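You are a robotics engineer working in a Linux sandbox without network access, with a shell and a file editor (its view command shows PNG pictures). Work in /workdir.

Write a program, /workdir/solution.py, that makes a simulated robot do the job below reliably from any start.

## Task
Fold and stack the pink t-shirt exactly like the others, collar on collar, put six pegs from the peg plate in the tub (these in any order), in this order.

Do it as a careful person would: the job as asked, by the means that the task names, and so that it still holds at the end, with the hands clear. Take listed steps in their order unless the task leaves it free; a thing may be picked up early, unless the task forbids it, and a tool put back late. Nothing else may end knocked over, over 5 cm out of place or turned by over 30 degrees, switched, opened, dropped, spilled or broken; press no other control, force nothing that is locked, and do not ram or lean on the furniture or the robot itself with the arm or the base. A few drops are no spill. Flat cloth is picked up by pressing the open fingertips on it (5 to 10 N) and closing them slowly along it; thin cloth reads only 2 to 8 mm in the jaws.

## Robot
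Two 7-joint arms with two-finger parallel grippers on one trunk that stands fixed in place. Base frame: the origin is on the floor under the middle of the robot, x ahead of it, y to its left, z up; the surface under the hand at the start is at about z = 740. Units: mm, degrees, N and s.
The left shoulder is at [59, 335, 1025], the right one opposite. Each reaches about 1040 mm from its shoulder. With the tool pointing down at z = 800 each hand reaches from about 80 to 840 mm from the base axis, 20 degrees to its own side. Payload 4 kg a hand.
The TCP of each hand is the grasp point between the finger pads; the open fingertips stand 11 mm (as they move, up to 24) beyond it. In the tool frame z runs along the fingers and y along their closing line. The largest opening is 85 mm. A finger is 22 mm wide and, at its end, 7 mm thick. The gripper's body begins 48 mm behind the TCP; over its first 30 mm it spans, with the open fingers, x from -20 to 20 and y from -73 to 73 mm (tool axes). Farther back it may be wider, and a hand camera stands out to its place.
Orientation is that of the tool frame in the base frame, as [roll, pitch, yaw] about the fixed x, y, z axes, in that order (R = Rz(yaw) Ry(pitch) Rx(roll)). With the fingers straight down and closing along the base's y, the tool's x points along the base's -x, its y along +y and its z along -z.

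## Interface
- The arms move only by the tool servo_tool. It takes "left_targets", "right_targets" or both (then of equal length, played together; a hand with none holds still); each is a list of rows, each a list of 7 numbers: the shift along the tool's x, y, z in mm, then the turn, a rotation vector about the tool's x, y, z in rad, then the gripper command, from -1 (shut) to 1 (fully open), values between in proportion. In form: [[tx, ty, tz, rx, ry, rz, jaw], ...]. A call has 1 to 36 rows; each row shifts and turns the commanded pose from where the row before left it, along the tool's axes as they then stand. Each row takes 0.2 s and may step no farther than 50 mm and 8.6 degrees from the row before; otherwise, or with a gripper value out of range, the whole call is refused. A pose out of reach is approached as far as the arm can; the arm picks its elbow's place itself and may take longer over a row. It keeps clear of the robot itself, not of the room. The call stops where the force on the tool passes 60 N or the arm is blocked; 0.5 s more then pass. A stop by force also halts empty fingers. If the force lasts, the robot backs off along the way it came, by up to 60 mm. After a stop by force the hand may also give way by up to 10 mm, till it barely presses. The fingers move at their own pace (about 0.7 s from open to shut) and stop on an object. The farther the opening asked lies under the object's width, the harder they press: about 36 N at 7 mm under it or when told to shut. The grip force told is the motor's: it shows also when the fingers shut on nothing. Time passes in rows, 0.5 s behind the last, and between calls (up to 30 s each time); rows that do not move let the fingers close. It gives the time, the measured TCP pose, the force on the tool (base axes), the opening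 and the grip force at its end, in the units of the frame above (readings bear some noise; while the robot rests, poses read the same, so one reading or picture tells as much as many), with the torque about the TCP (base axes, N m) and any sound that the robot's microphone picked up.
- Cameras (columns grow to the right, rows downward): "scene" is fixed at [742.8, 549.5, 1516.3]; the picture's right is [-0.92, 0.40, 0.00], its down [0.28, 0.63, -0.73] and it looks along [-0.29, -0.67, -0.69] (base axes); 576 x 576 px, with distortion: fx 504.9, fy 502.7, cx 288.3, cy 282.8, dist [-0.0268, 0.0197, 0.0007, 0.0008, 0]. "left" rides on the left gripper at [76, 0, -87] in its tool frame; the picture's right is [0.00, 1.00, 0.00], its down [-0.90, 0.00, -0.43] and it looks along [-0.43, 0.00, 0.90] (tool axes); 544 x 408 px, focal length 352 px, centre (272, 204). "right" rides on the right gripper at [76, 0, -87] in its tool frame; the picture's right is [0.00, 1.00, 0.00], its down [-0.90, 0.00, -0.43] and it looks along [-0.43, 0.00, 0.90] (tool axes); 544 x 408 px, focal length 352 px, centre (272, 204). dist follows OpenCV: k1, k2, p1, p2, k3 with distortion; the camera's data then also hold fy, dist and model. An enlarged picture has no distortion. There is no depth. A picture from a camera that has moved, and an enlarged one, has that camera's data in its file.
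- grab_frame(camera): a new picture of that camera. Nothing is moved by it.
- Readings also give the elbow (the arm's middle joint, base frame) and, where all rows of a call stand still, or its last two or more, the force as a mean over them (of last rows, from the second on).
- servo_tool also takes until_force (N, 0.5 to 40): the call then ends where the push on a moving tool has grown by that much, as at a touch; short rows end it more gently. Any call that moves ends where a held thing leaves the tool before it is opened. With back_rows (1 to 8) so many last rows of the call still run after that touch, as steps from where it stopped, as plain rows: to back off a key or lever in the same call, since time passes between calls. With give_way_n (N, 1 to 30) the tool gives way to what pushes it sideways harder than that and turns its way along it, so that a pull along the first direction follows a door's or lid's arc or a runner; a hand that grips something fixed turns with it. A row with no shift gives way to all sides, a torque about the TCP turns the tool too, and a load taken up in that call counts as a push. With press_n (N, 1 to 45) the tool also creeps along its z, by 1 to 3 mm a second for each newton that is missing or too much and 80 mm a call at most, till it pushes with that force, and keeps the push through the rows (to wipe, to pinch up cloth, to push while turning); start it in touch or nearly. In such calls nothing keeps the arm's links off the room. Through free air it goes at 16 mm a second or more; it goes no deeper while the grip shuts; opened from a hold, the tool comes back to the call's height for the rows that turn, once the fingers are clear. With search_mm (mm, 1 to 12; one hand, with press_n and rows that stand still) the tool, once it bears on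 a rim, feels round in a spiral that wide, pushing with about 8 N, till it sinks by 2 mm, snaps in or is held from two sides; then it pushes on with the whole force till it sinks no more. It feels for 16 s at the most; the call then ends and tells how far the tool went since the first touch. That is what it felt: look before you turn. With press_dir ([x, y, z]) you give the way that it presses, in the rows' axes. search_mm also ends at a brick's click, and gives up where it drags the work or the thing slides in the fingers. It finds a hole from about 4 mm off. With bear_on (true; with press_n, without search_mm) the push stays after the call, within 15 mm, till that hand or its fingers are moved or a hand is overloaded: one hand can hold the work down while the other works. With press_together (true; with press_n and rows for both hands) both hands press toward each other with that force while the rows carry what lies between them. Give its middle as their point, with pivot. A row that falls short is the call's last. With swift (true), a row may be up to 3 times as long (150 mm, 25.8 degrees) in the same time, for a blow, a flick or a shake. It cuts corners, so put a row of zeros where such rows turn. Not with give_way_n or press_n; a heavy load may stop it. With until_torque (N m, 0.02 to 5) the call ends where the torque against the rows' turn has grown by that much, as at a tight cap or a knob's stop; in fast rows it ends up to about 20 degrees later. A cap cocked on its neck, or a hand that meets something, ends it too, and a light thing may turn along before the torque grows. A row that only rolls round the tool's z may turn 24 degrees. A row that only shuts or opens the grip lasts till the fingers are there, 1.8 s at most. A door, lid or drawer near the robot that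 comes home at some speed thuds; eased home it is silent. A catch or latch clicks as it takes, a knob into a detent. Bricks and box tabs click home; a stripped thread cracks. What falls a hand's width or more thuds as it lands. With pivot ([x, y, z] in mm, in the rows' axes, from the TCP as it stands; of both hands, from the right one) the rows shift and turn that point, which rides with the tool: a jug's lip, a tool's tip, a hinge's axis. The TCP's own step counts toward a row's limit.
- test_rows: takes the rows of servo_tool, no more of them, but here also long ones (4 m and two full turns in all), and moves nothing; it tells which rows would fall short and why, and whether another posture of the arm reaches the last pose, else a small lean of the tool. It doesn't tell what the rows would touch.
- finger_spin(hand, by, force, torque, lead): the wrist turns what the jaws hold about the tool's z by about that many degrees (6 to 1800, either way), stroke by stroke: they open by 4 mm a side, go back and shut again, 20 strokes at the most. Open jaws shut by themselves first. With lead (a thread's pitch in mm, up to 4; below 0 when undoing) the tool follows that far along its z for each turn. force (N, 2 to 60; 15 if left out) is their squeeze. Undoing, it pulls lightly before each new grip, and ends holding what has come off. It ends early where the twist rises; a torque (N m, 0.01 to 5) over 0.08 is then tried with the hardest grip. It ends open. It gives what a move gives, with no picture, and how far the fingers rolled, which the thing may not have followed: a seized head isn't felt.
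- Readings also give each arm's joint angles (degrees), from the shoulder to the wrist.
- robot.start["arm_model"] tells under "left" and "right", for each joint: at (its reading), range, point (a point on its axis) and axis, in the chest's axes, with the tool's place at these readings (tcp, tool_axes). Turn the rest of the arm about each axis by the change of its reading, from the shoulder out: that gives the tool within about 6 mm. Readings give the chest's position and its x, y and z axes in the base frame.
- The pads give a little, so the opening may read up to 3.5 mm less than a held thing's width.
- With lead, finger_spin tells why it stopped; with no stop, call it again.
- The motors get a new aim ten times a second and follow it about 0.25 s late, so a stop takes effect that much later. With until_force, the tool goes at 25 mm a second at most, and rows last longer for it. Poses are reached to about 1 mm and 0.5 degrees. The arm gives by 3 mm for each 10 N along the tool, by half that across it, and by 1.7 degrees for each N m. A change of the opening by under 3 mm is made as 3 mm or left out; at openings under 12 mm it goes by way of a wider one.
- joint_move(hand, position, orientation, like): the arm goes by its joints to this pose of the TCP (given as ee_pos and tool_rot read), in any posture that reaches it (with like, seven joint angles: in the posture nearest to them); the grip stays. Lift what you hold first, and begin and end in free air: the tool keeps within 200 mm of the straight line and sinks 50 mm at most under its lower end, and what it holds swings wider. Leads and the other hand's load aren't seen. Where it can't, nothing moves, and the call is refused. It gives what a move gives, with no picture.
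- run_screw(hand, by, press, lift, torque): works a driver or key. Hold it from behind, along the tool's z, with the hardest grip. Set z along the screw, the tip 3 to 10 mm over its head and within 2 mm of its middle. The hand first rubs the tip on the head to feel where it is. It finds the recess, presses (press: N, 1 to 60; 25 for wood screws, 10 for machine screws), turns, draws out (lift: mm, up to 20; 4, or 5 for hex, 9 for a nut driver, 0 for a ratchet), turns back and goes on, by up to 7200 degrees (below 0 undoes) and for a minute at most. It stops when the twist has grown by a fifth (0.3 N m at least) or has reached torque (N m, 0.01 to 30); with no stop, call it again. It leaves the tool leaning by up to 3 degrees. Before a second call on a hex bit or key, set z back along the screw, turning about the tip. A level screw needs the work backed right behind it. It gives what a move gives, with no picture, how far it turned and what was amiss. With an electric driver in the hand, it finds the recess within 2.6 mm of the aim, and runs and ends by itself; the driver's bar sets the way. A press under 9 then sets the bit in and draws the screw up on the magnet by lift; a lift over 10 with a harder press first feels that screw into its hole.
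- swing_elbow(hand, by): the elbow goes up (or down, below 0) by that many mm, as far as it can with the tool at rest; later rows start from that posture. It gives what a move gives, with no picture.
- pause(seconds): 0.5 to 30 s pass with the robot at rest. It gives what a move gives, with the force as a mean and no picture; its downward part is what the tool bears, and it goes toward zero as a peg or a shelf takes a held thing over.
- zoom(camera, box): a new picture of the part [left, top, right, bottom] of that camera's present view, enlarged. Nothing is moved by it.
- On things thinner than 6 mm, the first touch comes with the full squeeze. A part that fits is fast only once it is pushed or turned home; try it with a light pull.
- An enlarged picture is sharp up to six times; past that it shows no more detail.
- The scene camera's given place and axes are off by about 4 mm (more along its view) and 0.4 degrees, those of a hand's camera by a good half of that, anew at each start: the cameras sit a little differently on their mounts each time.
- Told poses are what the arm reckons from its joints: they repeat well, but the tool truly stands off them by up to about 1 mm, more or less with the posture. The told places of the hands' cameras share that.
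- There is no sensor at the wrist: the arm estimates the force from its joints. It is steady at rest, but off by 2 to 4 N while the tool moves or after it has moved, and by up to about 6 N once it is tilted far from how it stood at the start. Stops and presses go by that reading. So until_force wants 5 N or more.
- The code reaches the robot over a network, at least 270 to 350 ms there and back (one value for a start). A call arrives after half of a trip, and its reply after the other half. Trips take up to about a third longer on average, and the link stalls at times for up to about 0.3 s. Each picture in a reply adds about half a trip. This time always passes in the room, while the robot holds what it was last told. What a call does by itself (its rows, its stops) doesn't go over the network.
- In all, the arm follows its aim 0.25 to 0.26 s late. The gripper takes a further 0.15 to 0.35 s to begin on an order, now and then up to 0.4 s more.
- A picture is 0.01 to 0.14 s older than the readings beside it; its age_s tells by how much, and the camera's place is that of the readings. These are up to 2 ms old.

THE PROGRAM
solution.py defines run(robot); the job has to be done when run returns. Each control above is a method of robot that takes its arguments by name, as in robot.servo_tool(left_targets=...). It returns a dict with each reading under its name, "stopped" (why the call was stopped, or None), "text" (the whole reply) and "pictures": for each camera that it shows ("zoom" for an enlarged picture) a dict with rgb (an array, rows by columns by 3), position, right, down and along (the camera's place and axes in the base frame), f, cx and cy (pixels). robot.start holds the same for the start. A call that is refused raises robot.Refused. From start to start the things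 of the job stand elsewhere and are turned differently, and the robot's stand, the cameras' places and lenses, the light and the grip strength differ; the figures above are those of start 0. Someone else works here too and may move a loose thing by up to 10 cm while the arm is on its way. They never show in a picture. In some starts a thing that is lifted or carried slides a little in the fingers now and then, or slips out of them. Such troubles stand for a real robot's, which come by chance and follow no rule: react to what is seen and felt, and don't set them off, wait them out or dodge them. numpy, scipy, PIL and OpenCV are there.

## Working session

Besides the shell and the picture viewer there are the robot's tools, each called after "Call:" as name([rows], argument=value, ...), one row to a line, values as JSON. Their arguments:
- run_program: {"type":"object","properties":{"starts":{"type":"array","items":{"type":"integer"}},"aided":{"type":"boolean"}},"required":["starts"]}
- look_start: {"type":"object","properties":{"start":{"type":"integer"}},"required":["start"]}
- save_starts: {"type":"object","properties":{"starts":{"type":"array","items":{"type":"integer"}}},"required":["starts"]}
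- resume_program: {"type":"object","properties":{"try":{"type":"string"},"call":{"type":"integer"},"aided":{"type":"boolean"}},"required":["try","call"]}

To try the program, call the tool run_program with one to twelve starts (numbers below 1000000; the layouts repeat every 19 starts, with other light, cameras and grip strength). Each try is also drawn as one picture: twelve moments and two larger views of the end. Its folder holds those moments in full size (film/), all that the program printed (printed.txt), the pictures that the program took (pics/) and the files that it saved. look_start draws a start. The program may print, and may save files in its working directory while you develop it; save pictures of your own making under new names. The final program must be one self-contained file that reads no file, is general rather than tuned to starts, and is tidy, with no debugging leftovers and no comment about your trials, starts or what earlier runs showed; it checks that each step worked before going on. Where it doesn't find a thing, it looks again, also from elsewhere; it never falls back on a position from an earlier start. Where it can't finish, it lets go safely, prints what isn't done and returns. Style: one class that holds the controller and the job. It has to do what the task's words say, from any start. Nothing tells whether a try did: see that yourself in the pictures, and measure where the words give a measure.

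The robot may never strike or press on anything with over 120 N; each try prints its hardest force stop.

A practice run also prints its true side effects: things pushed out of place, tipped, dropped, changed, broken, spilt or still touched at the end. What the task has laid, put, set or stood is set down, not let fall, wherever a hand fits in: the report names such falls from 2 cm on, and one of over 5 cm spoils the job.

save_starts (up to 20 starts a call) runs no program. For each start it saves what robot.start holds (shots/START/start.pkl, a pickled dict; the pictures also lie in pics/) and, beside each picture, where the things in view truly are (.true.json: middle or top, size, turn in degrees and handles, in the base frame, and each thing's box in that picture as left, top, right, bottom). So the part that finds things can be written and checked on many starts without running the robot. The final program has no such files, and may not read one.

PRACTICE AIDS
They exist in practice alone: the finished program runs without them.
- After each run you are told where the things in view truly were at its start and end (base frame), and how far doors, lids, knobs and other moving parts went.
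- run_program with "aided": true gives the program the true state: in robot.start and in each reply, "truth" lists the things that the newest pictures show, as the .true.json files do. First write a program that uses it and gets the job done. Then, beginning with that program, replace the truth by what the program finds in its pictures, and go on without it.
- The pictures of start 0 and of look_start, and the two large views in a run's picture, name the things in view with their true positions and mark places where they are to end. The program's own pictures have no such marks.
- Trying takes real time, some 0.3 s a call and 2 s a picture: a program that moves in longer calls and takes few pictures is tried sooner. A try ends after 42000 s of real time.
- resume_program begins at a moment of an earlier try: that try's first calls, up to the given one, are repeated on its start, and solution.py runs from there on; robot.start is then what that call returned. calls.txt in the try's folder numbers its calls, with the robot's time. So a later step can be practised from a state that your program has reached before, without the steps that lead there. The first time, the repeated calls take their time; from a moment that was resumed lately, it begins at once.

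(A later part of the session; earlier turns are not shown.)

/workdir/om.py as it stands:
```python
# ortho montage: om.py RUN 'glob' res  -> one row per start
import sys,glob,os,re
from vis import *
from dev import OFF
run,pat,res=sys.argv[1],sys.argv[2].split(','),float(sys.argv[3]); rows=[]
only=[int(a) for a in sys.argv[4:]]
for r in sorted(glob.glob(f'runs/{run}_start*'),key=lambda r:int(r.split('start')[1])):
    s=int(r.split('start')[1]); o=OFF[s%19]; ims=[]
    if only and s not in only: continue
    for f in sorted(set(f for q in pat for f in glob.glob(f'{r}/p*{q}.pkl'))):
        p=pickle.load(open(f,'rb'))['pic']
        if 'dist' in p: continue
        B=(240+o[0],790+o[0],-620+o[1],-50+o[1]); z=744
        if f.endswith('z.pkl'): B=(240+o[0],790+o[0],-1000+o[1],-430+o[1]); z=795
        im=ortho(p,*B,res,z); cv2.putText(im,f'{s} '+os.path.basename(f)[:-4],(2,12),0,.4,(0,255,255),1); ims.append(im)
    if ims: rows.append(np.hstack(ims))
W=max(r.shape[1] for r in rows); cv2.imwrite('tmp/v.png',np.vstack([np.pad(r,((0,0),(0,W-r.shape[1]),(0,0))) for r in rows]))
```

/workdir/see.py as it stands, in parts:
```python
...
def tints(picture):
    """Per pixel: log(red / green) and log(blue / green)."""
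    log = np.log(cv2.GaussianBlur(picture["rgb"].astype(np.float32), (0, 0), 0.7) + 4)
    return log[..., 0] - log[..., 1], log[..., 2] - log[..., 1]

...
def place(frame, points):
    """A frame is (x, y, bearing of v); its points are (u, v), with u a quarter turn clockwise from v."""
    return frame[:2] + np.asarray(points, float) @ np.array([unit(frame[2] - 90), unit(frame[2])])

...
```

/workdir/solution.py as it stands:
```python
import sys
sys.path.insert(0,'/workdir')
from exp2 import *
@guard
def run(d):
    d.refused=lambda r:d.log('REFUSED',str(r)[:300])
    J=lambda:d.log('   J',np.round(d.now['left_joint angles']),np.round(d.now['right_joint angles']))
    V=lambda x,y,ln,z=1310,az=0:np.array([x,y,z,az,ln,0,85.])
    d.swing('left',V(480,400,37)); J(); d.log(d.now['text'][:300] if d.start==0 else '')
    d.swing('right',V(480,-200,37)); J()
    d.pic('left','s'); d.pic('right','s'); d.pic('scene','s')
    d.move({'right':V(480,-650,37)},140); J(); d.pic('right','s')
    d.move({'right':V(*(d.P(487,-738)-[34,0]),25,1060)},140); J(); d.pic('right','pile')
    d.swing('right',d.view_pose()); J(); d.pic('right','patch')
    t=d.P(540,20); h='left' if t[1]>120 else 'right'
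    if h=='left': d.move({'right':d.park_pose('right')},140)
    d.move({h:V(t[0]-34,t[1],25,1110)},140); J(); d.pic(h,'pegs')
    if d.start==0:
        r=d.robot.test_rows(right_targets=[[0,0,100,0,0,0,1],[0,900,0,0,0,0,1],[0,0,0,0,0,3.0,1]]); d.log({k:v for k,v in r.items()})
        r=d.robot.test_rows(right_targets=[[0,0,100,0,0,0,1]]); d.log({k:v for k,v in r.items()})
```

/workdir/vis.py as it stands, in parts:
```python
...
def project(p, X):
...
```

```bash
cd /workdir; python3 om.py 008 'a,b,c,d,e,f,z' 3.2 19 114 76 133 ; ls runs/008_start19 runs/010_start1 runs/; cat mont.py; cat runs/008_start19/log.txt | cut -c1-200
```

```text
runs/:
002_start0
003_start0
004_start0
005_start0
005_start1
005_start12
005_start13
005_start17
005_start2
006_start0
006_start19
006_start38
006_start57
007_start0
007_start19
007_start38
007_start57
007_start76
007_start95
008_start0
008_start11
008_start114
008_start133
008_start152
008_start171
008_start19
008_start38
008_start57
008_start6
008_start76
008_start95
009_start0
009_start1
009_start10
009_start11
009_start2
009_start3
009_start4
009_start5
009_start6
009_start7
009_start8
009_start9
010_start12
010_start13
010_start14
010_start15
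010_start16
010_start17
010_start18

runs/008_start19:
calls.txt
film
film.png
log.txt
p00a.pkl
p00a.png
p01b.pkl
p01b.png
p02c.pkl
p02c.png
p03d.pkl
p03d.png
p04e.pkl
p04e.png
p05d.pkl
p05d.png
p06e.pkl
p06e.png
p07f.pkl
p07f.png
p08t.pkl
p08t.png
p09z.pkl
p09z.png
p10z.pkl
p10z.png
pics
printed.txt
solution.py
import sys,cv2,numpy as np,glob,os
def mont(files,out,cols=2,w=None):
    ims=[cv2.imread(f) for f in files]
    if w: ims=[cv2.resize(i,(w,int(i.shape[0]*w/i.shape[1])),interpolation=cv2.INTER_AREA) for i in ims]
    for f,i in zip(files,ims): cv2.putText(i,os.path.basename(f)[:-4],(4,16),0,.5,(0,255,255),1)
    W=max(i.shape[1] for i in ims); rows=[]
    for k in range(0,len(ims),cols):
        H=max(i.shape[0] for i in ims[k:k+cols]); r=np.zeros((H,W*cols,3),np.uint8)
        for j,i in enumerate(ims[k:k+cols]): r[:i.shape[0],j*W:j*W+i.shape[1]]=i
        rows.append(r)
    cv2.imwrite(out,np.vstack(rows))
if __name__=='__main__':
    run=sys.argv[1]
    run=sorted(glob.glob('runs/*'))[-1] if run=='last' else glob.glob(f'runs/{run}*')[0]
    fs=[f for n in sys.argv[4:] for f in sorted(glob.glob(f'{run}/{n}.png'))]
    mont(fs,'tmp/v.png',int(sys.argv[2]),int(sys.argv[3])); print(run,len(fs))
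    8 t   3.2        |l 450 299 1101 F -2 -1 -1 o85.1 |r 450 -330 1099 F 0 0 -2 o85.1 
   12 t   4.8 heap   |l 450 300 1100 F -2 1 0 o85.1 |r 788 -43 1001 F 0 -1 -2 o85.1 
  293 t  12.4 heap   |l 450 300 1100 F -1 0 -1 o85.1 |r 846 -22 885 F -1 -1 -3 o6.3 
  363 t  14.6 heap   |l 450 300 1100 F -1 0 0 o85.1 |r 808 -22 1130 F 0 -1 -2 o6.3 
  463 t  17.7 lay    |l 450 300 1100 F -1 1 -1 o85.1 |r 420 -336 1100 F 0 0 -2 o5.9 
  541 t  20.5 lay    |l 450 300 1100 F -1 0 0 o85.1 |r 700 -335 810 F -2 0 0 o5.9 
  589 t  22.9 lay    |l 450 300 1100 F -1 0 0 o85.1 |r 700 -336 870 F -1 0 -2 o70.3 
  600 t  25.8 look   |l 431 260 1150 F -1 1 1 o85.1 |r 456 -335 1310 F 0 -1 0 o85.1 
  611 t  29.8 pinch  |l 490 -220 843 F -2 -1 0 o40.3 |r 450 -392 843 F 0 0 0 o39.9 
  686 t  33.2 pinch  |l 492 -231 767 F -1 0 8 o3.6 |r 457 -383 766 F 0 1 11 o3.6 
  782 t  36.8 lift   |l 524 -121 1150 F 0 2 0 o3.6 |r 526 -520 1150 F -1 0 -2 o3.3 
  841 t  39.7 lift   |l 523 -82 1150 F 0 -3 0 o3.6 |r 526 -558 1149 F -1 3 -2 o3.6 stopped in row 5 (left hand): the force on the tool changed by as much as was asked; the commanded pose now lies on t
span 460.59999999999997
  873 t  41.2 lay2   |l 591 -87 1141 F 0 0 1 o3.6 |r 590 -553 1141 F -1 1 -2 o3.6 
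  961 t  45.2 lay2   |l 300 -90 773 F -1 -3 1 o3.6 |r 298 -550 773 F -1 2 0 o3.3 
 1002 t  48.1 lay2   |l 301 -89 832 F -1 -1 0 o40.3 |r 299 -551 833 F -1 0 -2 o40.3 
 1006 t  50.7 look   |l 428 262 1152 F -1 1 2 o84.8 |r 456 -336 1311 F -1 -1 -1 o85.1 
 1011 t  53.7 phem   |l 624 -186 844 F -1 0 2 o40.3 |r 623 -475 843 F 0 0 0 o39.9 
 1262 t  66.1 phem   |l 623 -190 770 F -2 -2 9 o5.0 |r 623 -474 766 F -2 2 7 o3.3 
{'left': np.float64(-134.43325873902242), 'right': np.float64(135.56674126097758)} 306.03856655407
 1366 t  70.5 lay3   |l 685 -169 1223 F 0 -1 1 o4.0 |r 682 -470 1225 F 0 0 -3 o3.3 
 1453 t  74.9 lay3   |l 314 -171 772 F -1 -2 0 o4.0 |r 311 -467 773 F 1 2 -2 o3.3 
 1491 t  77.2 lay3   |l 300 -171 832 F -1 0 0 o39.9 |r 297 -468 833 F -2 0 -1 o40.3 
 1500 t  81.6 look   |l 428 261 1151 F 0 0 1 o85.1 |r 457 -337 1311 F -1 -1 -1 o85.1 
fit [ 716.30292652 -335.44884841  176.90104549] 5.178185474739547
 1504 t  84.0 psl    |l 428 261 1151 F -1 1 1 o85.1 |r 620 -106 844 F 0 1 -1 o40.3 
 1548 t  87.2 psl    |l 428 260 1151 F -1 0 1 o85.1 |r 618 -123 766 F -1 -1 6 o3.6 
 1631 t  91.4 fsl    |l 428 260 1151 F -1 0 1 o85.1 |r 598 -362 776 F -1 0 0 o3.3 
 1678 t  94.3 fsl    |l 428 260 1151 F -2 0 0 o85.1 |r 597 -377 835 F -1 1 -1 o40.3 
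 1684 t  97.6 look   |l 428 260 1151 F -3 1 0 o85.1 |r 457 -336 1312 F 1 0 -2 o85.1 
track [ 1.2 -1.3 -0.3] 0.7
 1690 t 100.3 phc    |l 428 260 1151 F -2 1 0 o85.1 |r 346 -196 844 F -2 1 -1 o39.9 
 1743 t 103.2 phc    |l 428 261 1151 F -1 0 1 o85.1 |r 360 -209 766 F -3 1 9 o3.6 
 1834 t 106.8 fhc    |l 428 261 1151 F -2 0 1 o85.1 |r 304 -285 776 F -1 1 0 o3.6 
 1880 t 109.2 fhc    |l 428 260 1151 F -2 0 0 o85.1 |r 303 -300 836 F -1 0 -2 o40.3 
 1885 t 111.3 look   |l 428 261 1151 F -2 1 0 o85.1 |r 456 -336 1312 F 0 0 -2 o84.8 
track [-11.   10.1   3.2] 1.2
 1892 t 114.4 psl    |l 428 261 1151 F 0 0 -1 o85.1 |r 599 -557 844 F -1 0 -1 o39.9 
 1932 t 117.2 psl    |l 428 261 1151 F 0 0 0 o85.1 |r 598 -540 766 F 0 -1 6 o2.3 
 2032 t 121.4 fsl    |l 428 261 1151 F 0 0 0 o85.1 |r 590 -297 784 F -1 0 0 o2.3 
 2087 t 124.6 fsl    |l 428 261 1151 F 0 1 0 o85.1 |r 590 -283 843 F -2 1 -1 o40.3 
 2094 t 127.4 look   |l 429 262 1151 F -2 2 0 o85.1 |r 457 -335 1312 F -1 -1 -1 o84.8 
track [0. 0. 0.] 0.6
 2102 t 131.1 phc    |l 428 261 1151 F 0 2 0 o85.1 |r 328 -451 844 F -1 1 -1 o40.3 
 2157 t 134.5 phc    |l 428 261 1151 F -1 1 -1 o85.1 |r 337 -434 766 F 0 1 8 o3.6 
 2232 t 138.1 fhc    |l 428 261 1151 F -1 2 0 o85.1 |r 291 -351 776 F -1 -1 -1 o2.6 
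 2274 t 141.0 fhc    |l 428 261 1151 F -1 0 1 o85.1 |r 291 -336 836 F 0 0 -2 o39.9 
 2281 t 145.1 look   |l 428 261 1151 F -1 1 0 o85.1 |r 456 -336 1311 F 0 0 -2 o85.1 
track [-0.7 -1.5 -0.6] 0.7
hem end -0.8785269602533035 437.72239073658875
 2287 t 148.2 phalf  |l 428 261 1151 F 0 1 0 o85.1 |r 283 -320 844 F 0 0 -1 o50.5 
 2343 t 151.7 phalf  |l 428 261 1151 F -1 1 0 o85.1 |r 308 -318 768 F 2 -1 10 o4.0 
 2437 t 156.5 half   |l 428 261 1151 F -1 0 1 o85.1 |r 651 -330 784 F -1 0 -1 o4.0 
 2496 t 158.6 half   |l 428 261 1151 F -1 0 1 o85.1 |r 666 -331 844 F -1 0 -1 o39.9 
 2508 t 160.8 look   |l 428 261 1151 F -2 1 1 o85.1 |r 457 -337 1312 F -1 1 -1 o85.1 
fold 0.5245712908830669 217.66454920414031
 2514 t 164.0 ptr    |l 428 261 1151 F -2 1 0 o85.1 |r 503 -326 842 F -2 0 -1 o50.5 
 2607 t 167.5 ptr    |l 428 261 1151 F -2 1 0 o85.1 |r 528 -326 771 F -4 0 17 o7.3 
az 89.18079870776558 -62.0
 2666 t 169.9 carry  |l 428 261 1151 F -2 1 1 o85.1 |r 647 -330 1082 F -1 0 -2 o6.9 
 2713 t 172.1 carry  |l 428 261 1151 F -2 1 1 o85.1 |r 617 -485 1081 F 0 1 -2 o6.3  right hand o:row 4 (row 4: joint 1, 6 at its end (1 is at the shoulder); short by 51.0 mm and 21.0 degrees)
 2743 t 173.5 carry  |l 428 261 1151 F -2 1 1 o85.1 |r 614 -493 1078 F -1 0 -1 o6.3  right hand o:row 1 (row 1: joint 1, 6 at its end (1 is at the shoulder); short by 11.0 mm and 4.0 degrees)
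 2781 t 175.9 carry  |l 428 261 1151 F -2 1 1 o85.1 |r 589 -506 1100 F 0 -1 -1 o35.6  right hand o:row 5 (row 5: joint 1, 6 at its end (1 is at the shoulder); short by 8.0 mm and 0.0 degrees)
 2790 t 177.8 carry  |l 428 261 1151 F -1 1 2 o85.1 |r 555 -552 1097 F -1 0 0 o85.1  right hand o:row 1 (row 1: joint 1 at its end (1 is at the shoulder); short by 38.0 mm and 4.0 degrees)ls: cannot access 'runs/010_start1': No such file or directory
```

View /workdir/start0/pics/000_scene.png

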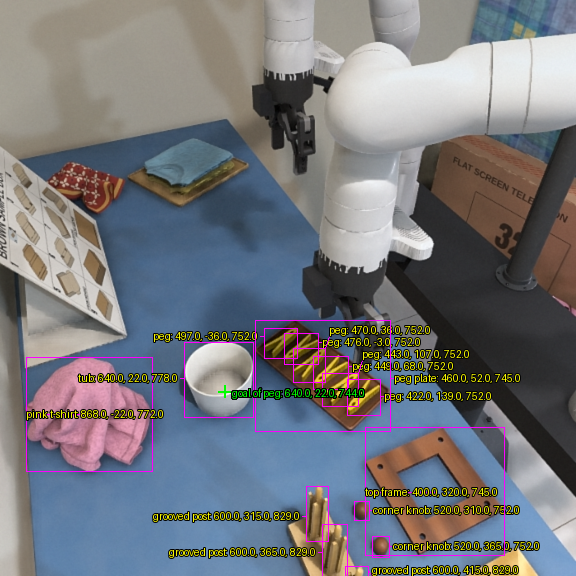

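View /workdir/tmp/v.png

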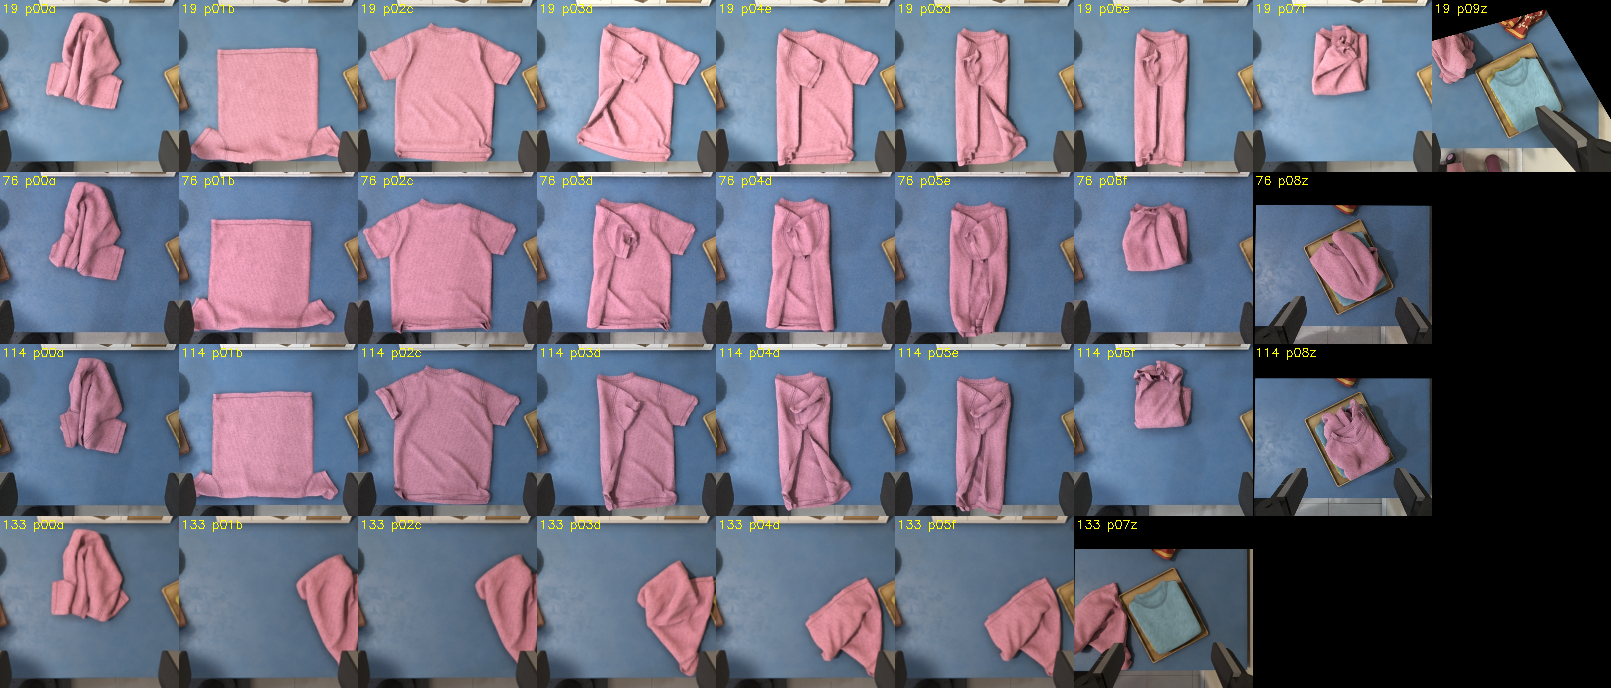

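```bash
cd /workdir; cat > tmp/sv.py <<'E'
import sys,glob,pickle
sys.path.insert(0,'/workdir')
from vis import *
ims=[]
for s in [0,2,5,6,10,11]:
    r=glob.glob(f'runs/0[01][09]_start{s}')[0]
    row=[]
    for n in ['p00s','p01s','p02s','p04pile']:
        try: im=cv2.imread(f'{r}/{n}.png'); im=cv2.resize(im,(int(im.shape[1]*300/im.shape[0]),300))
        except: im=np.zeros((300,400,3),np.uint8)
        cv2.putText(im,f'{s} {n}',(2,14),0,.5,(0,255,255),1); row.append(im)
    ims.append(np.hstack(row))
cv2.imwrite('tmp/w.png',np.vstack(ims))
E
python3 tmp/sv.py
```

```text
(no output)
```

View /workdir/tmp/w.png

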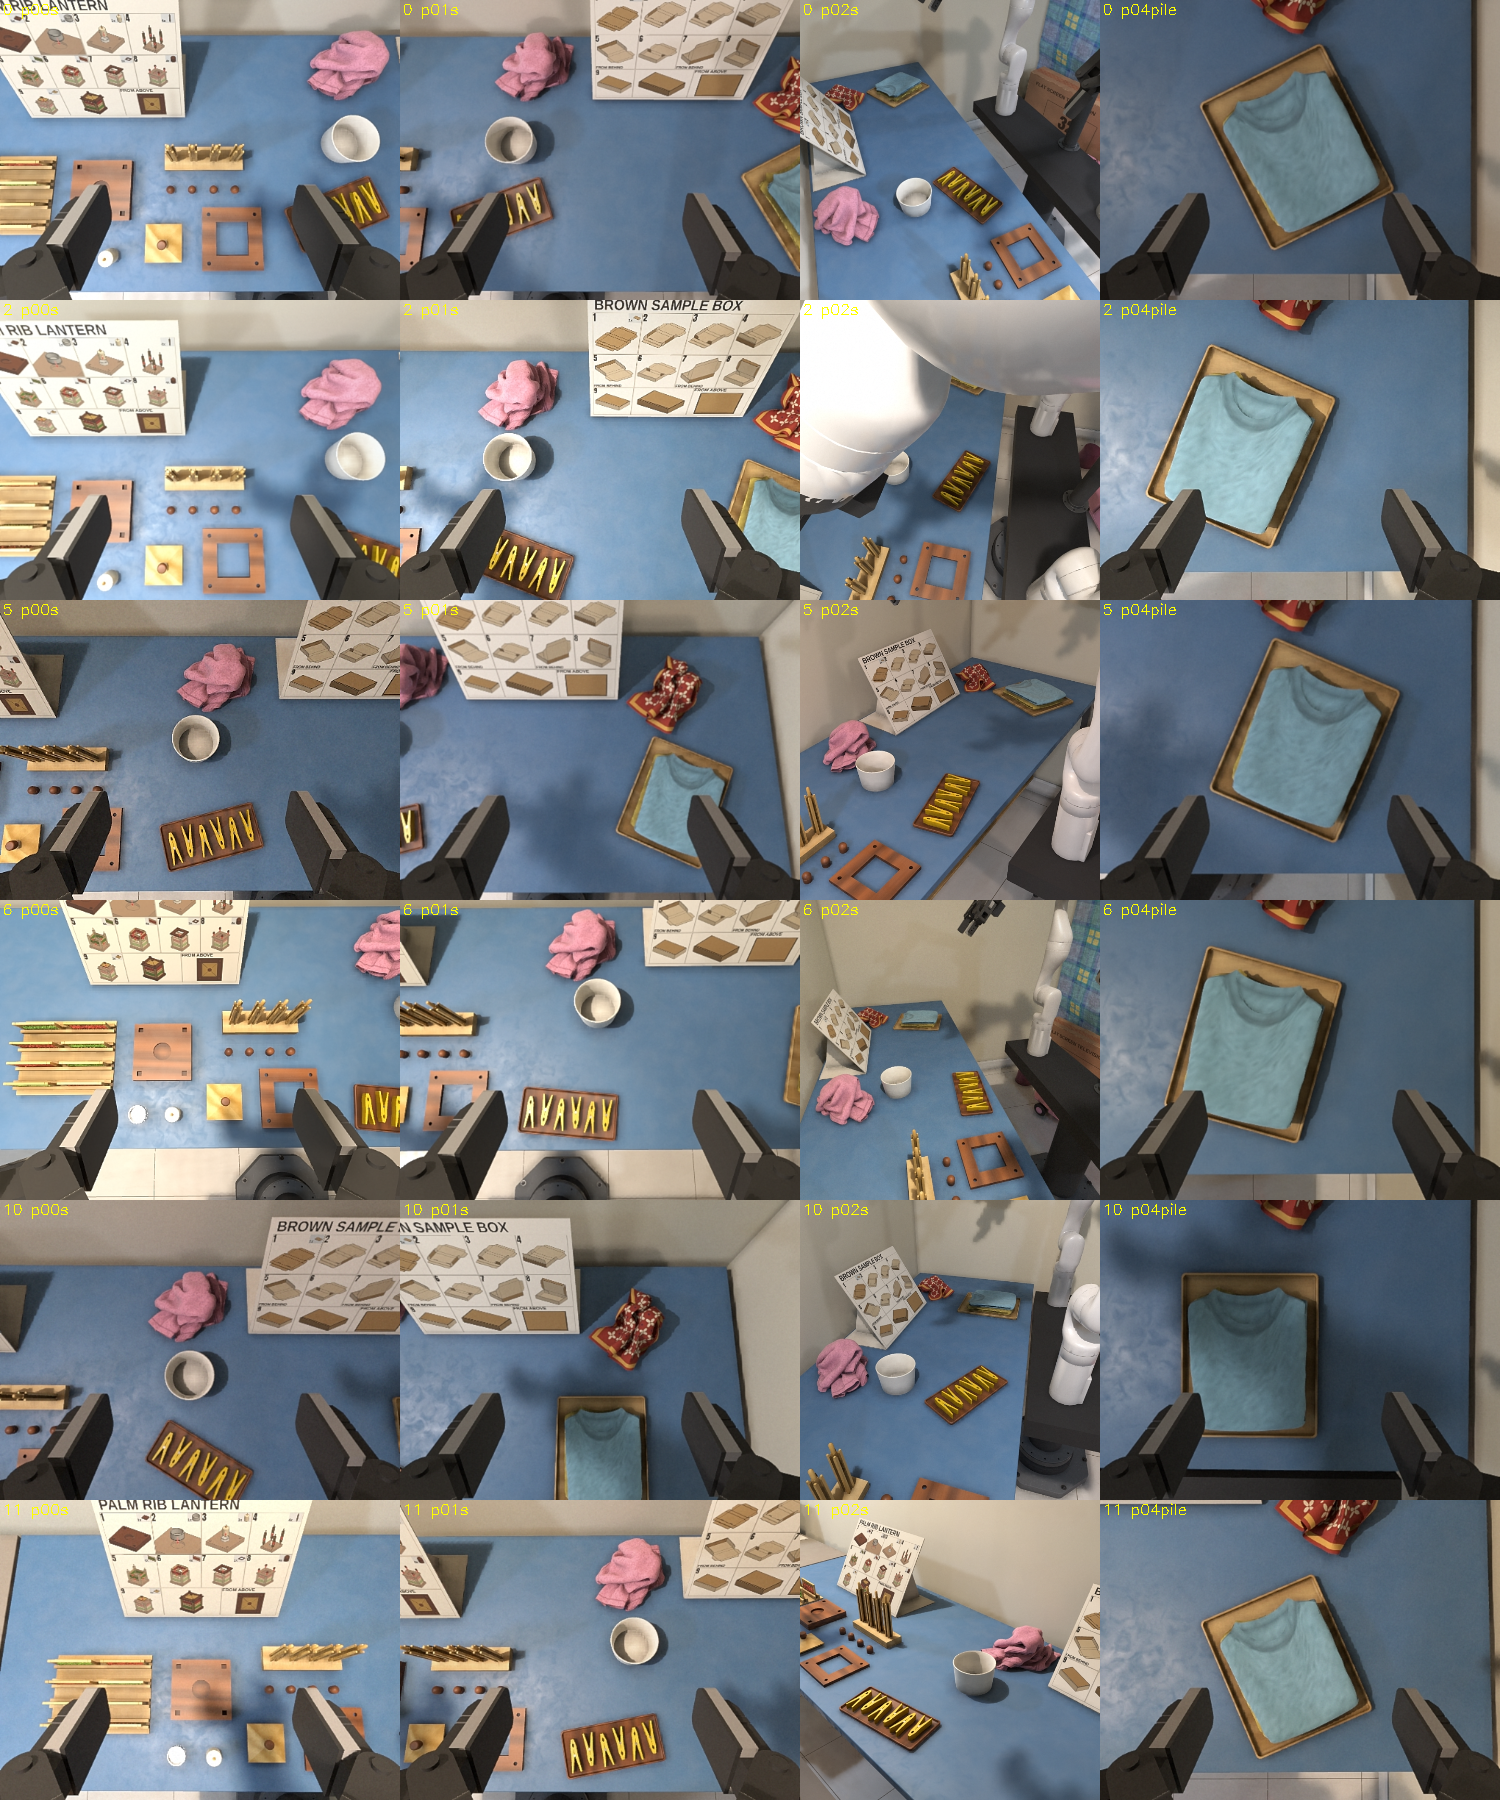

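```bash
cd /workdir; python3 - <<'E'
import pickle,glob
d=pickle.load(open('runs/008_start114/p08z.pkl','rb'))
for t in d['truth']: print(t)
d=pickle.load(open('runs/009_start2/p01s.pkl','rb'))
for t in d['truth']: print(t)
print(d['pic'].keys())
E
cat runs/008_start114/printed.txt | head; head -5 runs/008_start114/calls.txt; grep -c . runs/008_start114/calls.txt; grep heap runs/008_*/log.txt | awk 'NR%3==2' | cut -c1-150
```

```text
{'name': 'pink t-shirt', 'centre': [461.0, -757.0, 804.0], 'corners': [[361.0, -734.0, 806.0], [434.0, -861.0, 796.0], [606.0, -743.0, 818.0], [557.0, -648.0, 803.0]], 'top_z': 841.0, 'own_corners': [[571.0, -663.0, 799.0], [606.0, -743.0, 818.0], [420.0, -723.0, 805.0], [479.0, -782.0, 799.0]], 'lies_open': 0.23, 'neck': [529.0, -732.0, 816.0]}
{'name': 'peg', 'centre': [449.0, 68.0, 752.0], 'size': [76.0, 24.0, 16.0], 'yaw': -159.0, 'tilt': 0, 'foot_top_z': [744.0, 760.0]}
{'name': 'peg', 'centre': [443.0, 107.0, 752.0], 'size': [76.0, 24.0, 16.0], 'yaw': 18.0, 'tilt': 0, 'foot_top_z': [744.0, 760.0]}
{'name': 'peg', 'centre': [497.0, -35.0, 752.0], 'size': [76.0, 24.0, 16.0], 'yaw': 21.0, 'tilt': 0, 'foot_top_z': [744.0, 760.0]}
{'name': 'peg', 'centre': [476.0, -3.0, 752.0], 'size': [76.0, 24.0, 16.0], 'yaw': -161.0, 'tilt': 0, 'foot_top_z': [744.0, 760.0]}
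{'name': 'peg', 'centre': [470.0, 36.0, 752.0], 'size': [76.0, 24.0, 16.0], 'yaw': 25.0, 'tilt': 0, 'foot_top_z': [744.0, 760.0]}
{'name': 'peg', 'centre': [422.0, 140.0, 752.0], 'size': [76.0, 24.0, 16.0], 'yaw': -156.0, 'tilt': 0, 'foot_top_z': [744.0, 760.0]}
{'name': 'folded blue t-shirt', 'centre': [487.0, -738.0, 775.0], 'size': [189.0, 229.0, 21.0], 'yaw': -62.0, 'tilt': 0, 'foot_top_z': [765.0, 786.0]}
{'name': 'folded yellow t-shirt', 'centre': [494.0, -734.0, 754.0], 'size': [189.0, 229.0, 21.0], 'yaw': -65.0, 'tilt': 0, 'foot_top_z': [742.0, 766.0]}
{'name': 'clothes tray', 'centre': [490.0, -732.0, 746.0], 'size': [225.0, 270.0, 12.0], 'yaw': -64.0, 'tilt': 0, 'foot_top_z': [740.0, 752.0]}
{'name': 'grooved post', 'centre': [600.0, 315.0, 829.0], 'size': [18.0, 18.0, 160.0], 'yaw': -90.0, 'tilt': 0, 'foot_top_z': [749.0, 909.0]}
{'name': 'grooved post', 'centre': [600.0, 365.0, 829.0], 'size': [18.0, 18.0, 160.0], 'yaw': -90.0, 'tilt': 0, 'foot_top_z': [749.0, 909.0]}
{'name': 'grooved post', 'centre': [600.0, 415.0, 829.0], 'size': [18.0, 18.0, 160.0], 'yaw': -90.0, 'tilt': 0, 'foot_top_z': [749.0, 909.0]}
{'name': 'top frame', 'centre': [400.0, 320.0, 745.0], 'size': [150.0, 150.0, 10.0], 'yaw': -90.0, 'tilt': 0, 'foot_top_z': [740.0, 750.0]}
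{'name': 'corner knob', 'centre': [520.0, 310.0, 752.0], 'size': [21.0, 21.0, 25.0], 'yaw': -90.0, 'tilt': 0, 'foot_top_z': [740.0, 765.0]}
{'name': 'corner knob', 'centre': [520.0, 365.0, 752.0], 'size': [21.0, 21.0, 25.0], 'yaw': -90.0, 'tilt': 0, 'foot_top_z': [740.0, 765.0]}
{'name': 'pink t-shirt', 'centre': [784.0, 12.0, 772.0], 'corners': [[684.0, 53.0, 742.0], [858.0, -85.0, 743.0], [887.0, -36.0, 744.0], [733.0, 128.0, 748.0]], 'top_z': 851.0, 'own_corners': [[863.0, 19.0, 741.0], [791.0, 9.0, 741.0], [732.0, 109.0, 741.0], [842.0, -63.0, 741.0]], 'lies_open': 0.21, 'neck': [700.0, 32.0, 745.0]}
{'name': 'peg', 'centre': [317.0, -100.0, 752.0], 'size': [76.0, 24.0, 16.0], 'yaw': -17.0, 'tilt': 0, 'foot_top_z': [744.0, 760.0]}
{'name': 'tub', 'top': [597.0, 16.0, 744.0], 'size': [68.0, 68.0], 'yaw': 7.0}
{'name': 'peg', 'centre': [348.0, 10.0, 752.0], 'size': [76.0, 24.0, 16.0], 'yaw': 164.0, 'tilt': 0, 'foot_top_z': [744.0, 760.0]}
{'name': 'peg', 'centre': [374.0, 81.0, 752.0], 'size': [76.0, 24.0, 16.0], 'yaw': 160.0, 'tilt': 0, 'foot_top_z': [744.0, 760.0]}
{'name': 'peg', 'centre': [323.0, -62.0, 752.0], 'size': [76.0, 24.0, 16.0], 'yaw': 157.0, 'tilt': 0, 'foot_top_z': [744.0, 760.0]}
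{'name': 'peg', 'centre': [343.0, -29.0, 752.0], 'size': [76.0, 24.0, 16.0], 'yaw': -20.0, 'tilt': 0, 'foot_top_z': [744.0, 760.0]}
{'name': 'peg', 'centre': [368.0, 43.0, 752.0], 'size': [76.0, 24.0, 16.0], 'yaw': -22.0, 'tilt': 0, 'foot_top_z': [744.0, 760.0]}
dict_keys(['position', 'right', 'down', 'along', 'f', 'cx', 'cy', 'age_s', 'rgb'])
1 3.3 s servo_tool
2 5.0 s servo_tool
3 10.4 s servo_tool
4 11.9 s servo_tool
5 14.6 s servo_tool
60
runs/008_start0/log.txt:  292 t  12.7 heap   |l 450 300 1100 F -1 0 1 o85.0 |r 846 -22 885 F 0 -1 -1 o6.2 
runs/008_start11/log.txt:   11 t   4.9 heap   |l 496 130 1088 F 1 -1 0 o85.3 |r 476 -490 1050 F 0 0 1 o85.3  right hand o:row 1 (row 1: joint 6, 7 at 
runs/008_start114/log.txt:  170 t  10.4 heap   |l 450 300 1100 F 1 0 0 o85.1 |r 847 -22 885 F 0 2 0 o5.3 
runs/008_start133/log.txt:  207 t  10.6 heap   |l 450 300 1099 F -1 -2 -1 o85.1 |r 847 -22 886 F -1 0 1 o5.3 
runs/008_start152/log.txt:  222 t  11.1 heap   |l 451 300 1100 F 1 -1 0 o85.3 |r 847 -22 885 F 0 2 -1 o5.4 
runs/008_start171/log.txt:  231 t  11.5 heap   |l 450 300 1100 F -1 0 -1 o85.1 |r 848 -22 885 F -1 0 -1 o5.2 
runs/008_start19/log.txt:  293 t  12.4 heap   |l 450 300 1100 F -1 0 -1 o85.1 |r 846 -22 885 F -1 -1 -3 o6.3 
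runs/008_start38/log.txt:  219 t  13.0 heap   |l 450 300 1100 F -3 0 0 o85.2 |r 847 -22 885 F 1 -1 0 o7.7 
runs/008_start57/log.txt:  191 t  11.3 heap   |l 450 300 1100 F 0 -1 1 o85.1 |r 846 -22 885 F 1 -3 0 o4.9 
runs/008_start6/log.txt:  171 t  10.3 heap   |l 450 299 1100 F 1 0 0 o85.3 |r 913 -155 885 F 1 -2 -2 o5.5 
runs/008_start76/log.txt:  169 t  10.5 heap   |l 450 300 1100 F -1 -2 0 o85.3 |r 847 -22 886 F -1 0 0 o5.7 
runs/008_start95/log.txt:  257 t  13.0 heap   |l 450 300 1100 F 0 1 0 o85.1 |r 846 -21 884 F 0 0 0 o5.9 
```

```bash
cd /workdir; cat > tmp/col.py <<'E'
import sys,glob,pickle
sys.path.insert(0,'/workdir')
from vis import *; from see import *; from dev import OFF
def L(s,n):
    r=glob.glob(f'runs/0[01][09]_start{s}')[0]; f=glob.glob(f'{r}/p*{n}.pkl')
    return pickle.load(open(f[0],'rb')) if f else None
def samp(p,X):
    uv=project(p,X); ok=np.isfinite(uv).all(1)&(uv[:,0]>0)&(uv[:,0]<543)&(uv[:,1]>0)&(uv[:,1]<407); uv=uv[ok].astype(int); r,b=tints(p); return r[uv[:,1],uv[:,0]],b[uv[:,1],uv[:,0]],p['rgb'][uv[:,1],uv[:,0],1]
if __name__=='__main__':
  for s in range(19):
    o=np.array(OFF[s]); d=L(s,'pile'); p=d['pic']; T={t['name']:t for t in d['truth']}
    g=np.random.default_rng(0); out=f'{s:2d}'
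    q=lambda a:'/'.join(f'{v:.2f}' for v in np.percentile(a,[1,50,99]))
    if 'folded blue t-shirt' in T:
        c=np.array(T['folded blue t-shirt']['centre'][:2]); r,b,G=samp(p,np.c_[c+g.uniform(-55,55,(500,2)),np.full(500,786)]); out+=f' shirt r {q(r)} b {q(b)} G{np.median(G):.0f}'
    p=L(s,'p01s'[1:])['pic']; r,b,G=samp(p,np.c_[o+[560,-320]+g.uniform(-1,1,(2000,2))*[180,130],np.full(2000,740)]); out+=f' | table r {q(r)} b {q(b)} G{np.median(G):.0f}'
    print(out)
E
python3 tmp/col.py
```

```text
 0 shirt r -0.22/-0.20/-0.19 b 0.04/0.06/0.07 G129 | table r -0.25/-0.22/0.10 b -0.05/0.19/0.22 G116
 1 shirt r -0.25/-0.22/-0.20 b 0.06/0.08/0.09 G155 | table r -0.28/-0.24/0.04 b 0.01/0.21/0.24 G134
 2 shirt r -0.22/-0.20/-0.18 b 0.02/0.03/0.04 G194 | table r -0.26/-0.22/0.05 b -0.05/0.16/0.18 G158
 3 shirt r -0.20/-0.17/-0.16 b 0.00/0.02/0.03 G160 | table r -0.24/-0.18/-0.13 b 0.13/0.15/0.17 G145
 4 shirt r -0.25/-0.23/-0.21 b 0.10/0.11/0.13 G129 | table r -0.28/-0.23/0.04 b -0.01/0.26/0.28 G99
 5 shirt r -0.24/-0.22/-0.19 b 0.05/0.07/0.08 G136 | table r -0.26/-0.18/0.09 b -0.11/0.20/0.24 G124
 6 shirt r -0.22/-0.20/-0.18 b 0.00/0.01/0.02 G147 | table r -0.26/-0.22/0.10 b -0.12/0.17/0.18 G124
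 7 shirt r -0.29/-0.27/-0.24 b 0.05/0.07/0.09 G144 | table r -0.32/-0.24/0.04 b -0.09/0.20/0.26 G111
 8 shirt r -0.27/-0.26/-0.23 b 0.09/0.10/0.12 G123 | table r -0.29/-0.24/-0.19 b 0.21/0.24/0.27 G122
 9 shirt r -0.32/-0.30/-0.28 b 0.10/0.11/0.13 G141 | table r -0.34/-0.30/-0.25 b 0.23/0.26/0.28 G121
10 shirt r -0.26/-0.24/-0.21 b 0.05/0.07/0.09 G88 | table r -0.22/-0.14/0.10 b -0.15/0.15/0.21 G126
11 shirt r -0.19/-0.17/-0.16 b -0.01/0.01/0.02 G157 | table r -0.24/-0.20/0.15 b -0.19/0.16/0.19 G116
12 shirt r -0.23/-0.21/-0.19 b 0.02/0.04/0.05 G156 | table r -0.27/-0.22/0.06 b -0.04/0.17/0.19 G138
13 shirt r -0.21/-0.19/-0.17 b 0.05/0.06/0.07 G118 | table r -0.24/-0.19/0.08 b -0.03/0.21/0.23 G97
14 shirt r -0.25/-0.23/-0.20 b 0.01/0.03/0.05 G143 | table r -0.27/-0.22/-0.17 b 0.13/0.16/0.19 G136
15 shirt r -0.24/-0.22/-0.20 b 0.02/0.03/0.04 G155 | table r -0.26/-0.22/-0.17 b 0.13/0.17/0.20 G128
16 shirt r -0.22/-0.20/-0.18 b 0.03/0.04/0.06 G176 | table r -0.26/-0.21/-0.15 b 0.14/0.17/0.20 G136
17 shirt r -0.28/-0.25/-0.23 b 0.09/0.11/0.12 G174 | table r -0.32/-0.28/-0.18 b 0.19/0.24/0.26 G133
18 shirt r -0.27/-0.25/-0.22 b 0.07/0.08/0.10 G142 | table r -0.29/-0.25/-0.21 b 0.19/0.22/0.25 G117
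```

```bash
cd /workdir; cat > tmp/lay.py <<'E'
import sys,glob,pickle
sys.path.insert(0,'/workdir'); sys.path.insert(0,'/workdir/tmp')
from col import *
res=4
X0,X1,Y0,Y1=100,1150,-1400,900
xs=np.arange(X0,X1,res); ys=np.arange(Y0,Y1,res)
G=np.stack([*np.meshgrid(xs,ys,indexing='ij'),np.full((len(xs),len(ys)),740)],-1)
def tab(p):
    r,b=tints(p); bl=b-r; pu=r+b; pu=pu-np.median(pu[bl>0.25]); return ndimage.binary_opening((bl>0.15)&(abs(pu)<0.085))
ims=[]
for s in range(19):
    free=np.zeros(G.shape[:2],bool); o=np.array(OFF[s])
    for n in ['00s','01s','03s','patch','pegs']:
        d=L(s,n)
        if d is None: continue
        p=d['pic']; uv=np.nan_to_num(project(p,G),nan=-99).astype(np.float32)-.5
        free|=cv2.remap(tab(p).astype(np.uint8),uv[...,0],uv[...,1],cv2.INTER_NEAREST)>0
    free=ndimage.binary_opening(free,iterations=1)
    sdf=(ndimage.distance_transform_edt(free)-ndimage.distance_transform_edt(~free))*res
    S=lambda P:ndimage.map_coordinates(sdf,[(P[...,0]-X0)/res,(P[...,1]-Y0)/res],order=1,mode='nearest')
    best={}
    for ang in range(-20,21,4):
      for x in range(690,780,6):
        for y in range(-450,-220,6):
            F=np.array([x+o[0],y+o[1],180.+ang]); d=S(place(F,SHIRT)); c=(np.maximum(0,25-d)**2).mean()
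            for k in ('any','0'):
                if (k=='any' or ang==0) and (k not in best or c<best[k][0]): best[k]=(c,F,d.min())
    print(s,*[f"{k} c{c:.0f} F{F[:2]-o} {F[2]-180} min{m:.0f}" for k,(c,F,m) in best.items()])
    im=np.dstack([free*160]*3).astype(np.uint8)
    for k,col in (('0',(0,0,255)),('any',(0,255,255))):
        P=place(best[k][1],SHIRT); cv2.polylines(im,[np.c_[(P[:,1]-Y0)/res,(P[:,0]-X0)/res].astype(np.int32)],True,col)
    i0=int((230+o[0]-X0)/res); j0=int((-950+o[1]-Y0)/res); im=im[i0:i0+180,j0:j0+290][::-1,::-1].copy(); cv2.putText(im,str(s),(2,14),0,.5,(0,255,255),1); ims.append(im)
ims.append(ims[0]*0)
cv2.imwrite('tmp/v.png',np.vstack([np.hstack(ims[k:k+5]) for k in range(0,20,5)]))
E
python3 tmp/lay.py
```

```text
0 any c0 F[ 744. -318.] -4.0 min25 0 c0 F[ 738. -330.] 0.0 min25
1 any c0 F[ 738. -336.] 0.0 min26 0 c0 F[ 738. -336.] 0.0 min26
2 any c6 F[ 750. -288.] 4.0 min10 0 c7 F[ 750. -312.] 0.0 min10
3 any c0 F[ 744. -342.] 4.0 min24 0 c1 F[ 756. -354.] 0.0 min18
4 any c0 F[ 750. -306.] 8.0 min20 0 c7 F[ 756. -330.] 0.0 min11
5 any c0 F[ 744. -408.] -4.0 min26 0 c0 F[ 732. -396.] 0.0 min25
6 any c11 F[ 738. -324.] 4.0 min4 0 c18 F[ 756. -342.] 0.0 min-0
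7 any c3 F[ 762. -366.] 0.0 min16 0 c3 F[ 762. -366.] 0.0 min16
8 any c0 F[ 750. -330.] 0.0 min26 0 c0 F[ 750. -330.] 0.0 min26
9 any c0 F[ 750. -402.] -4.0 min26 0 c0 F[ 744. -372.] 0.0 min27
10 any c316 F[ 774. -354.] -4.0 min-22 0 c327 F[ 774. -336.] 0.0 min-23
11 any c23 F[ 744. -252.] 16.0 min4 0 c39 F[ 762. -324.] 0.0 min-9
12 any c2 F[ 750. -330.] -4.0 min17 0 c2 F[ 738. -318.] 0.0 min13
13 any c0 F[ 744. -294.] 8.0 min20 0 c3 F[ 750. -312.] 0.0 min14
14 any c0 F[ 744. -390.] -4.0 min25 0 c0 F[ 738. -384.] 0.0 min25
15 any c0 F[ 732. -306.] 0.0 min25 0 c0 F[ 732. -306.] 0.0 min25
16 any c21 F[ 762. -330.] 0.0 min4 0 c21 F[ 762. -330.] 0.0 min4
17 any c0 F[ 750. -300.] 8.0 min22 0 c8 F[ 762. -336.] 0.0 min10
18 any c1 F[ 750. -348.] 8.0 min18 0 c12 F[ 762. -366.] 0.0 min5
```

View /workdir/tmp/v.png

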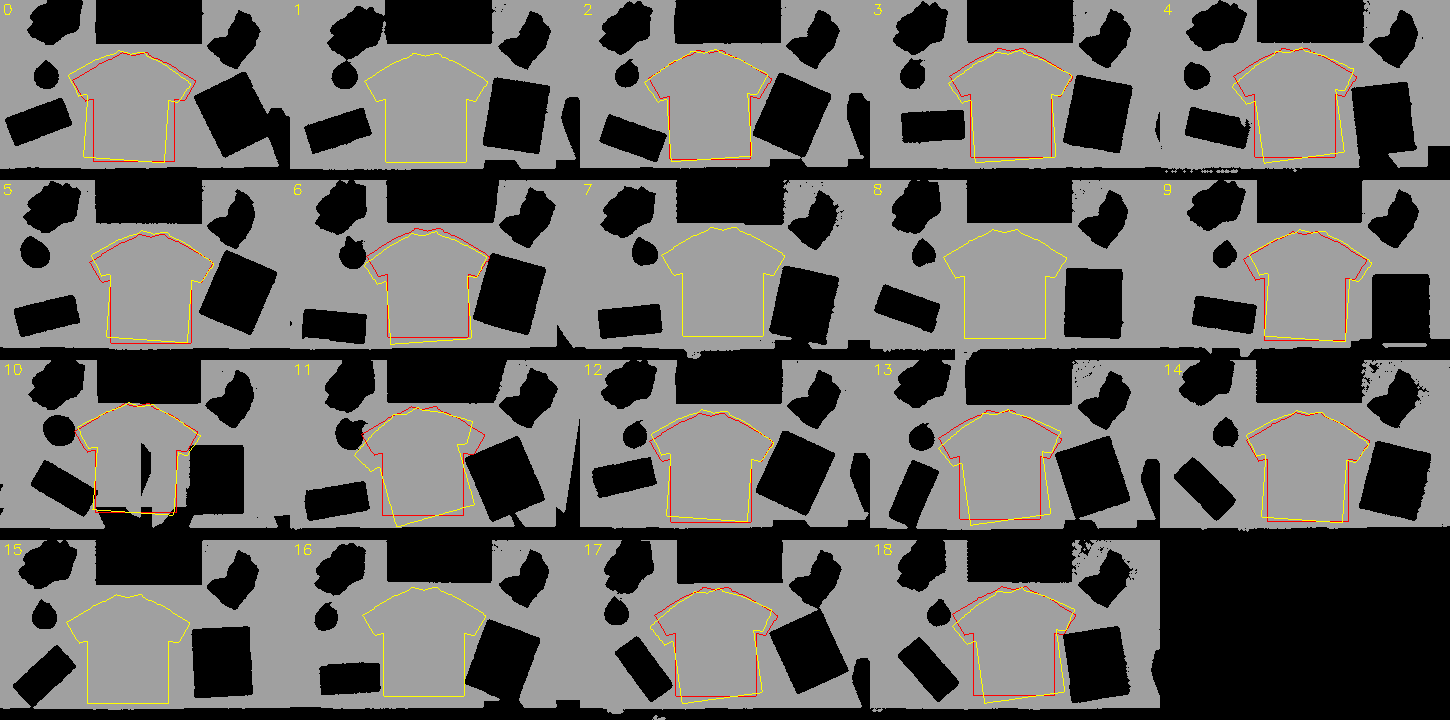

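```bash
cd /workdir; python3 om.py 008 'c,e,f,z' 2.2 0 38 57 95 152 171; cat runs/008_start0/solution.py
```

```text
import sys
sys.path.insert(0,'/workdir')
from exp2 import *
V=[ # hem lay, order, sleeve, hem, half, transfer
 (dict(),'SH',dict(comb=40),dict(comb=30),('v',25),dict()),
 (dict(bias=0),'SH',dict(turn=90),dict(turn=90),('v',0,90),dict(tilt=45)),
 (dict(comb=30),'SH',dict(pick='mid',comb=40),dict(u=15),('two',),dict(depth=25,op=70)),
 (dict(closing=0,turn=0,comb=30),'SH',dict(pick='mid',closing=90),dict(closing=90),('u',),dict(tilt=45,bias=0)),
 (dict(turn=0,comb=30),'SS',dict(hk=.28),dict(both=True),('v',0),dict(depth=5,op=50,tilt=30)),
 (dict(tuck=True),'T',dict(),None,('v',25),dict(depth=25,op=70,tilt=45)),
 (dict(),'2',dict(turn=170),dict(u=15,comb=30),('u',25),dict(depth=5,op=70)),
 (dict(tuck=True,turn=0),'T',dict(pick='mid',comb=40),None,('two',),dict(bias=0)),
 (dict(bias=.5),'HS',dict(comb=40),dict(),('v',0),dict(tilt=45)),
 (dict(bias=.5,closing=0,turn=0),'SS',dict(pick='mid',hk=.45),dict(both=True,comb=30),('two',25),dict(tilt=30)),
]
@guard
def run(d):
    far=d.start%19!=0; hl,order,sl,hm,hf,tr=V[0 if far else d.start//19]
    d.to_flat(far); d.hem_flip(**hl); d.F,e=fit_shirt(d.ring); d.log('fit',d.F,e.mean())
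    for sg in (1,-1):
        if order=='HS': d.hem(sg,**hm)
        if order=='2' and sg>0: d.sleeve(sg,extra=True); continue
        d.sleeve(sg,**sl)
        if order in('SH','2'): d.hem(sg,**hm)
    if order=='SS': d.hem(1,**hm)
    d.half(*hf)
    if not far: d.transfer(**tr)
```

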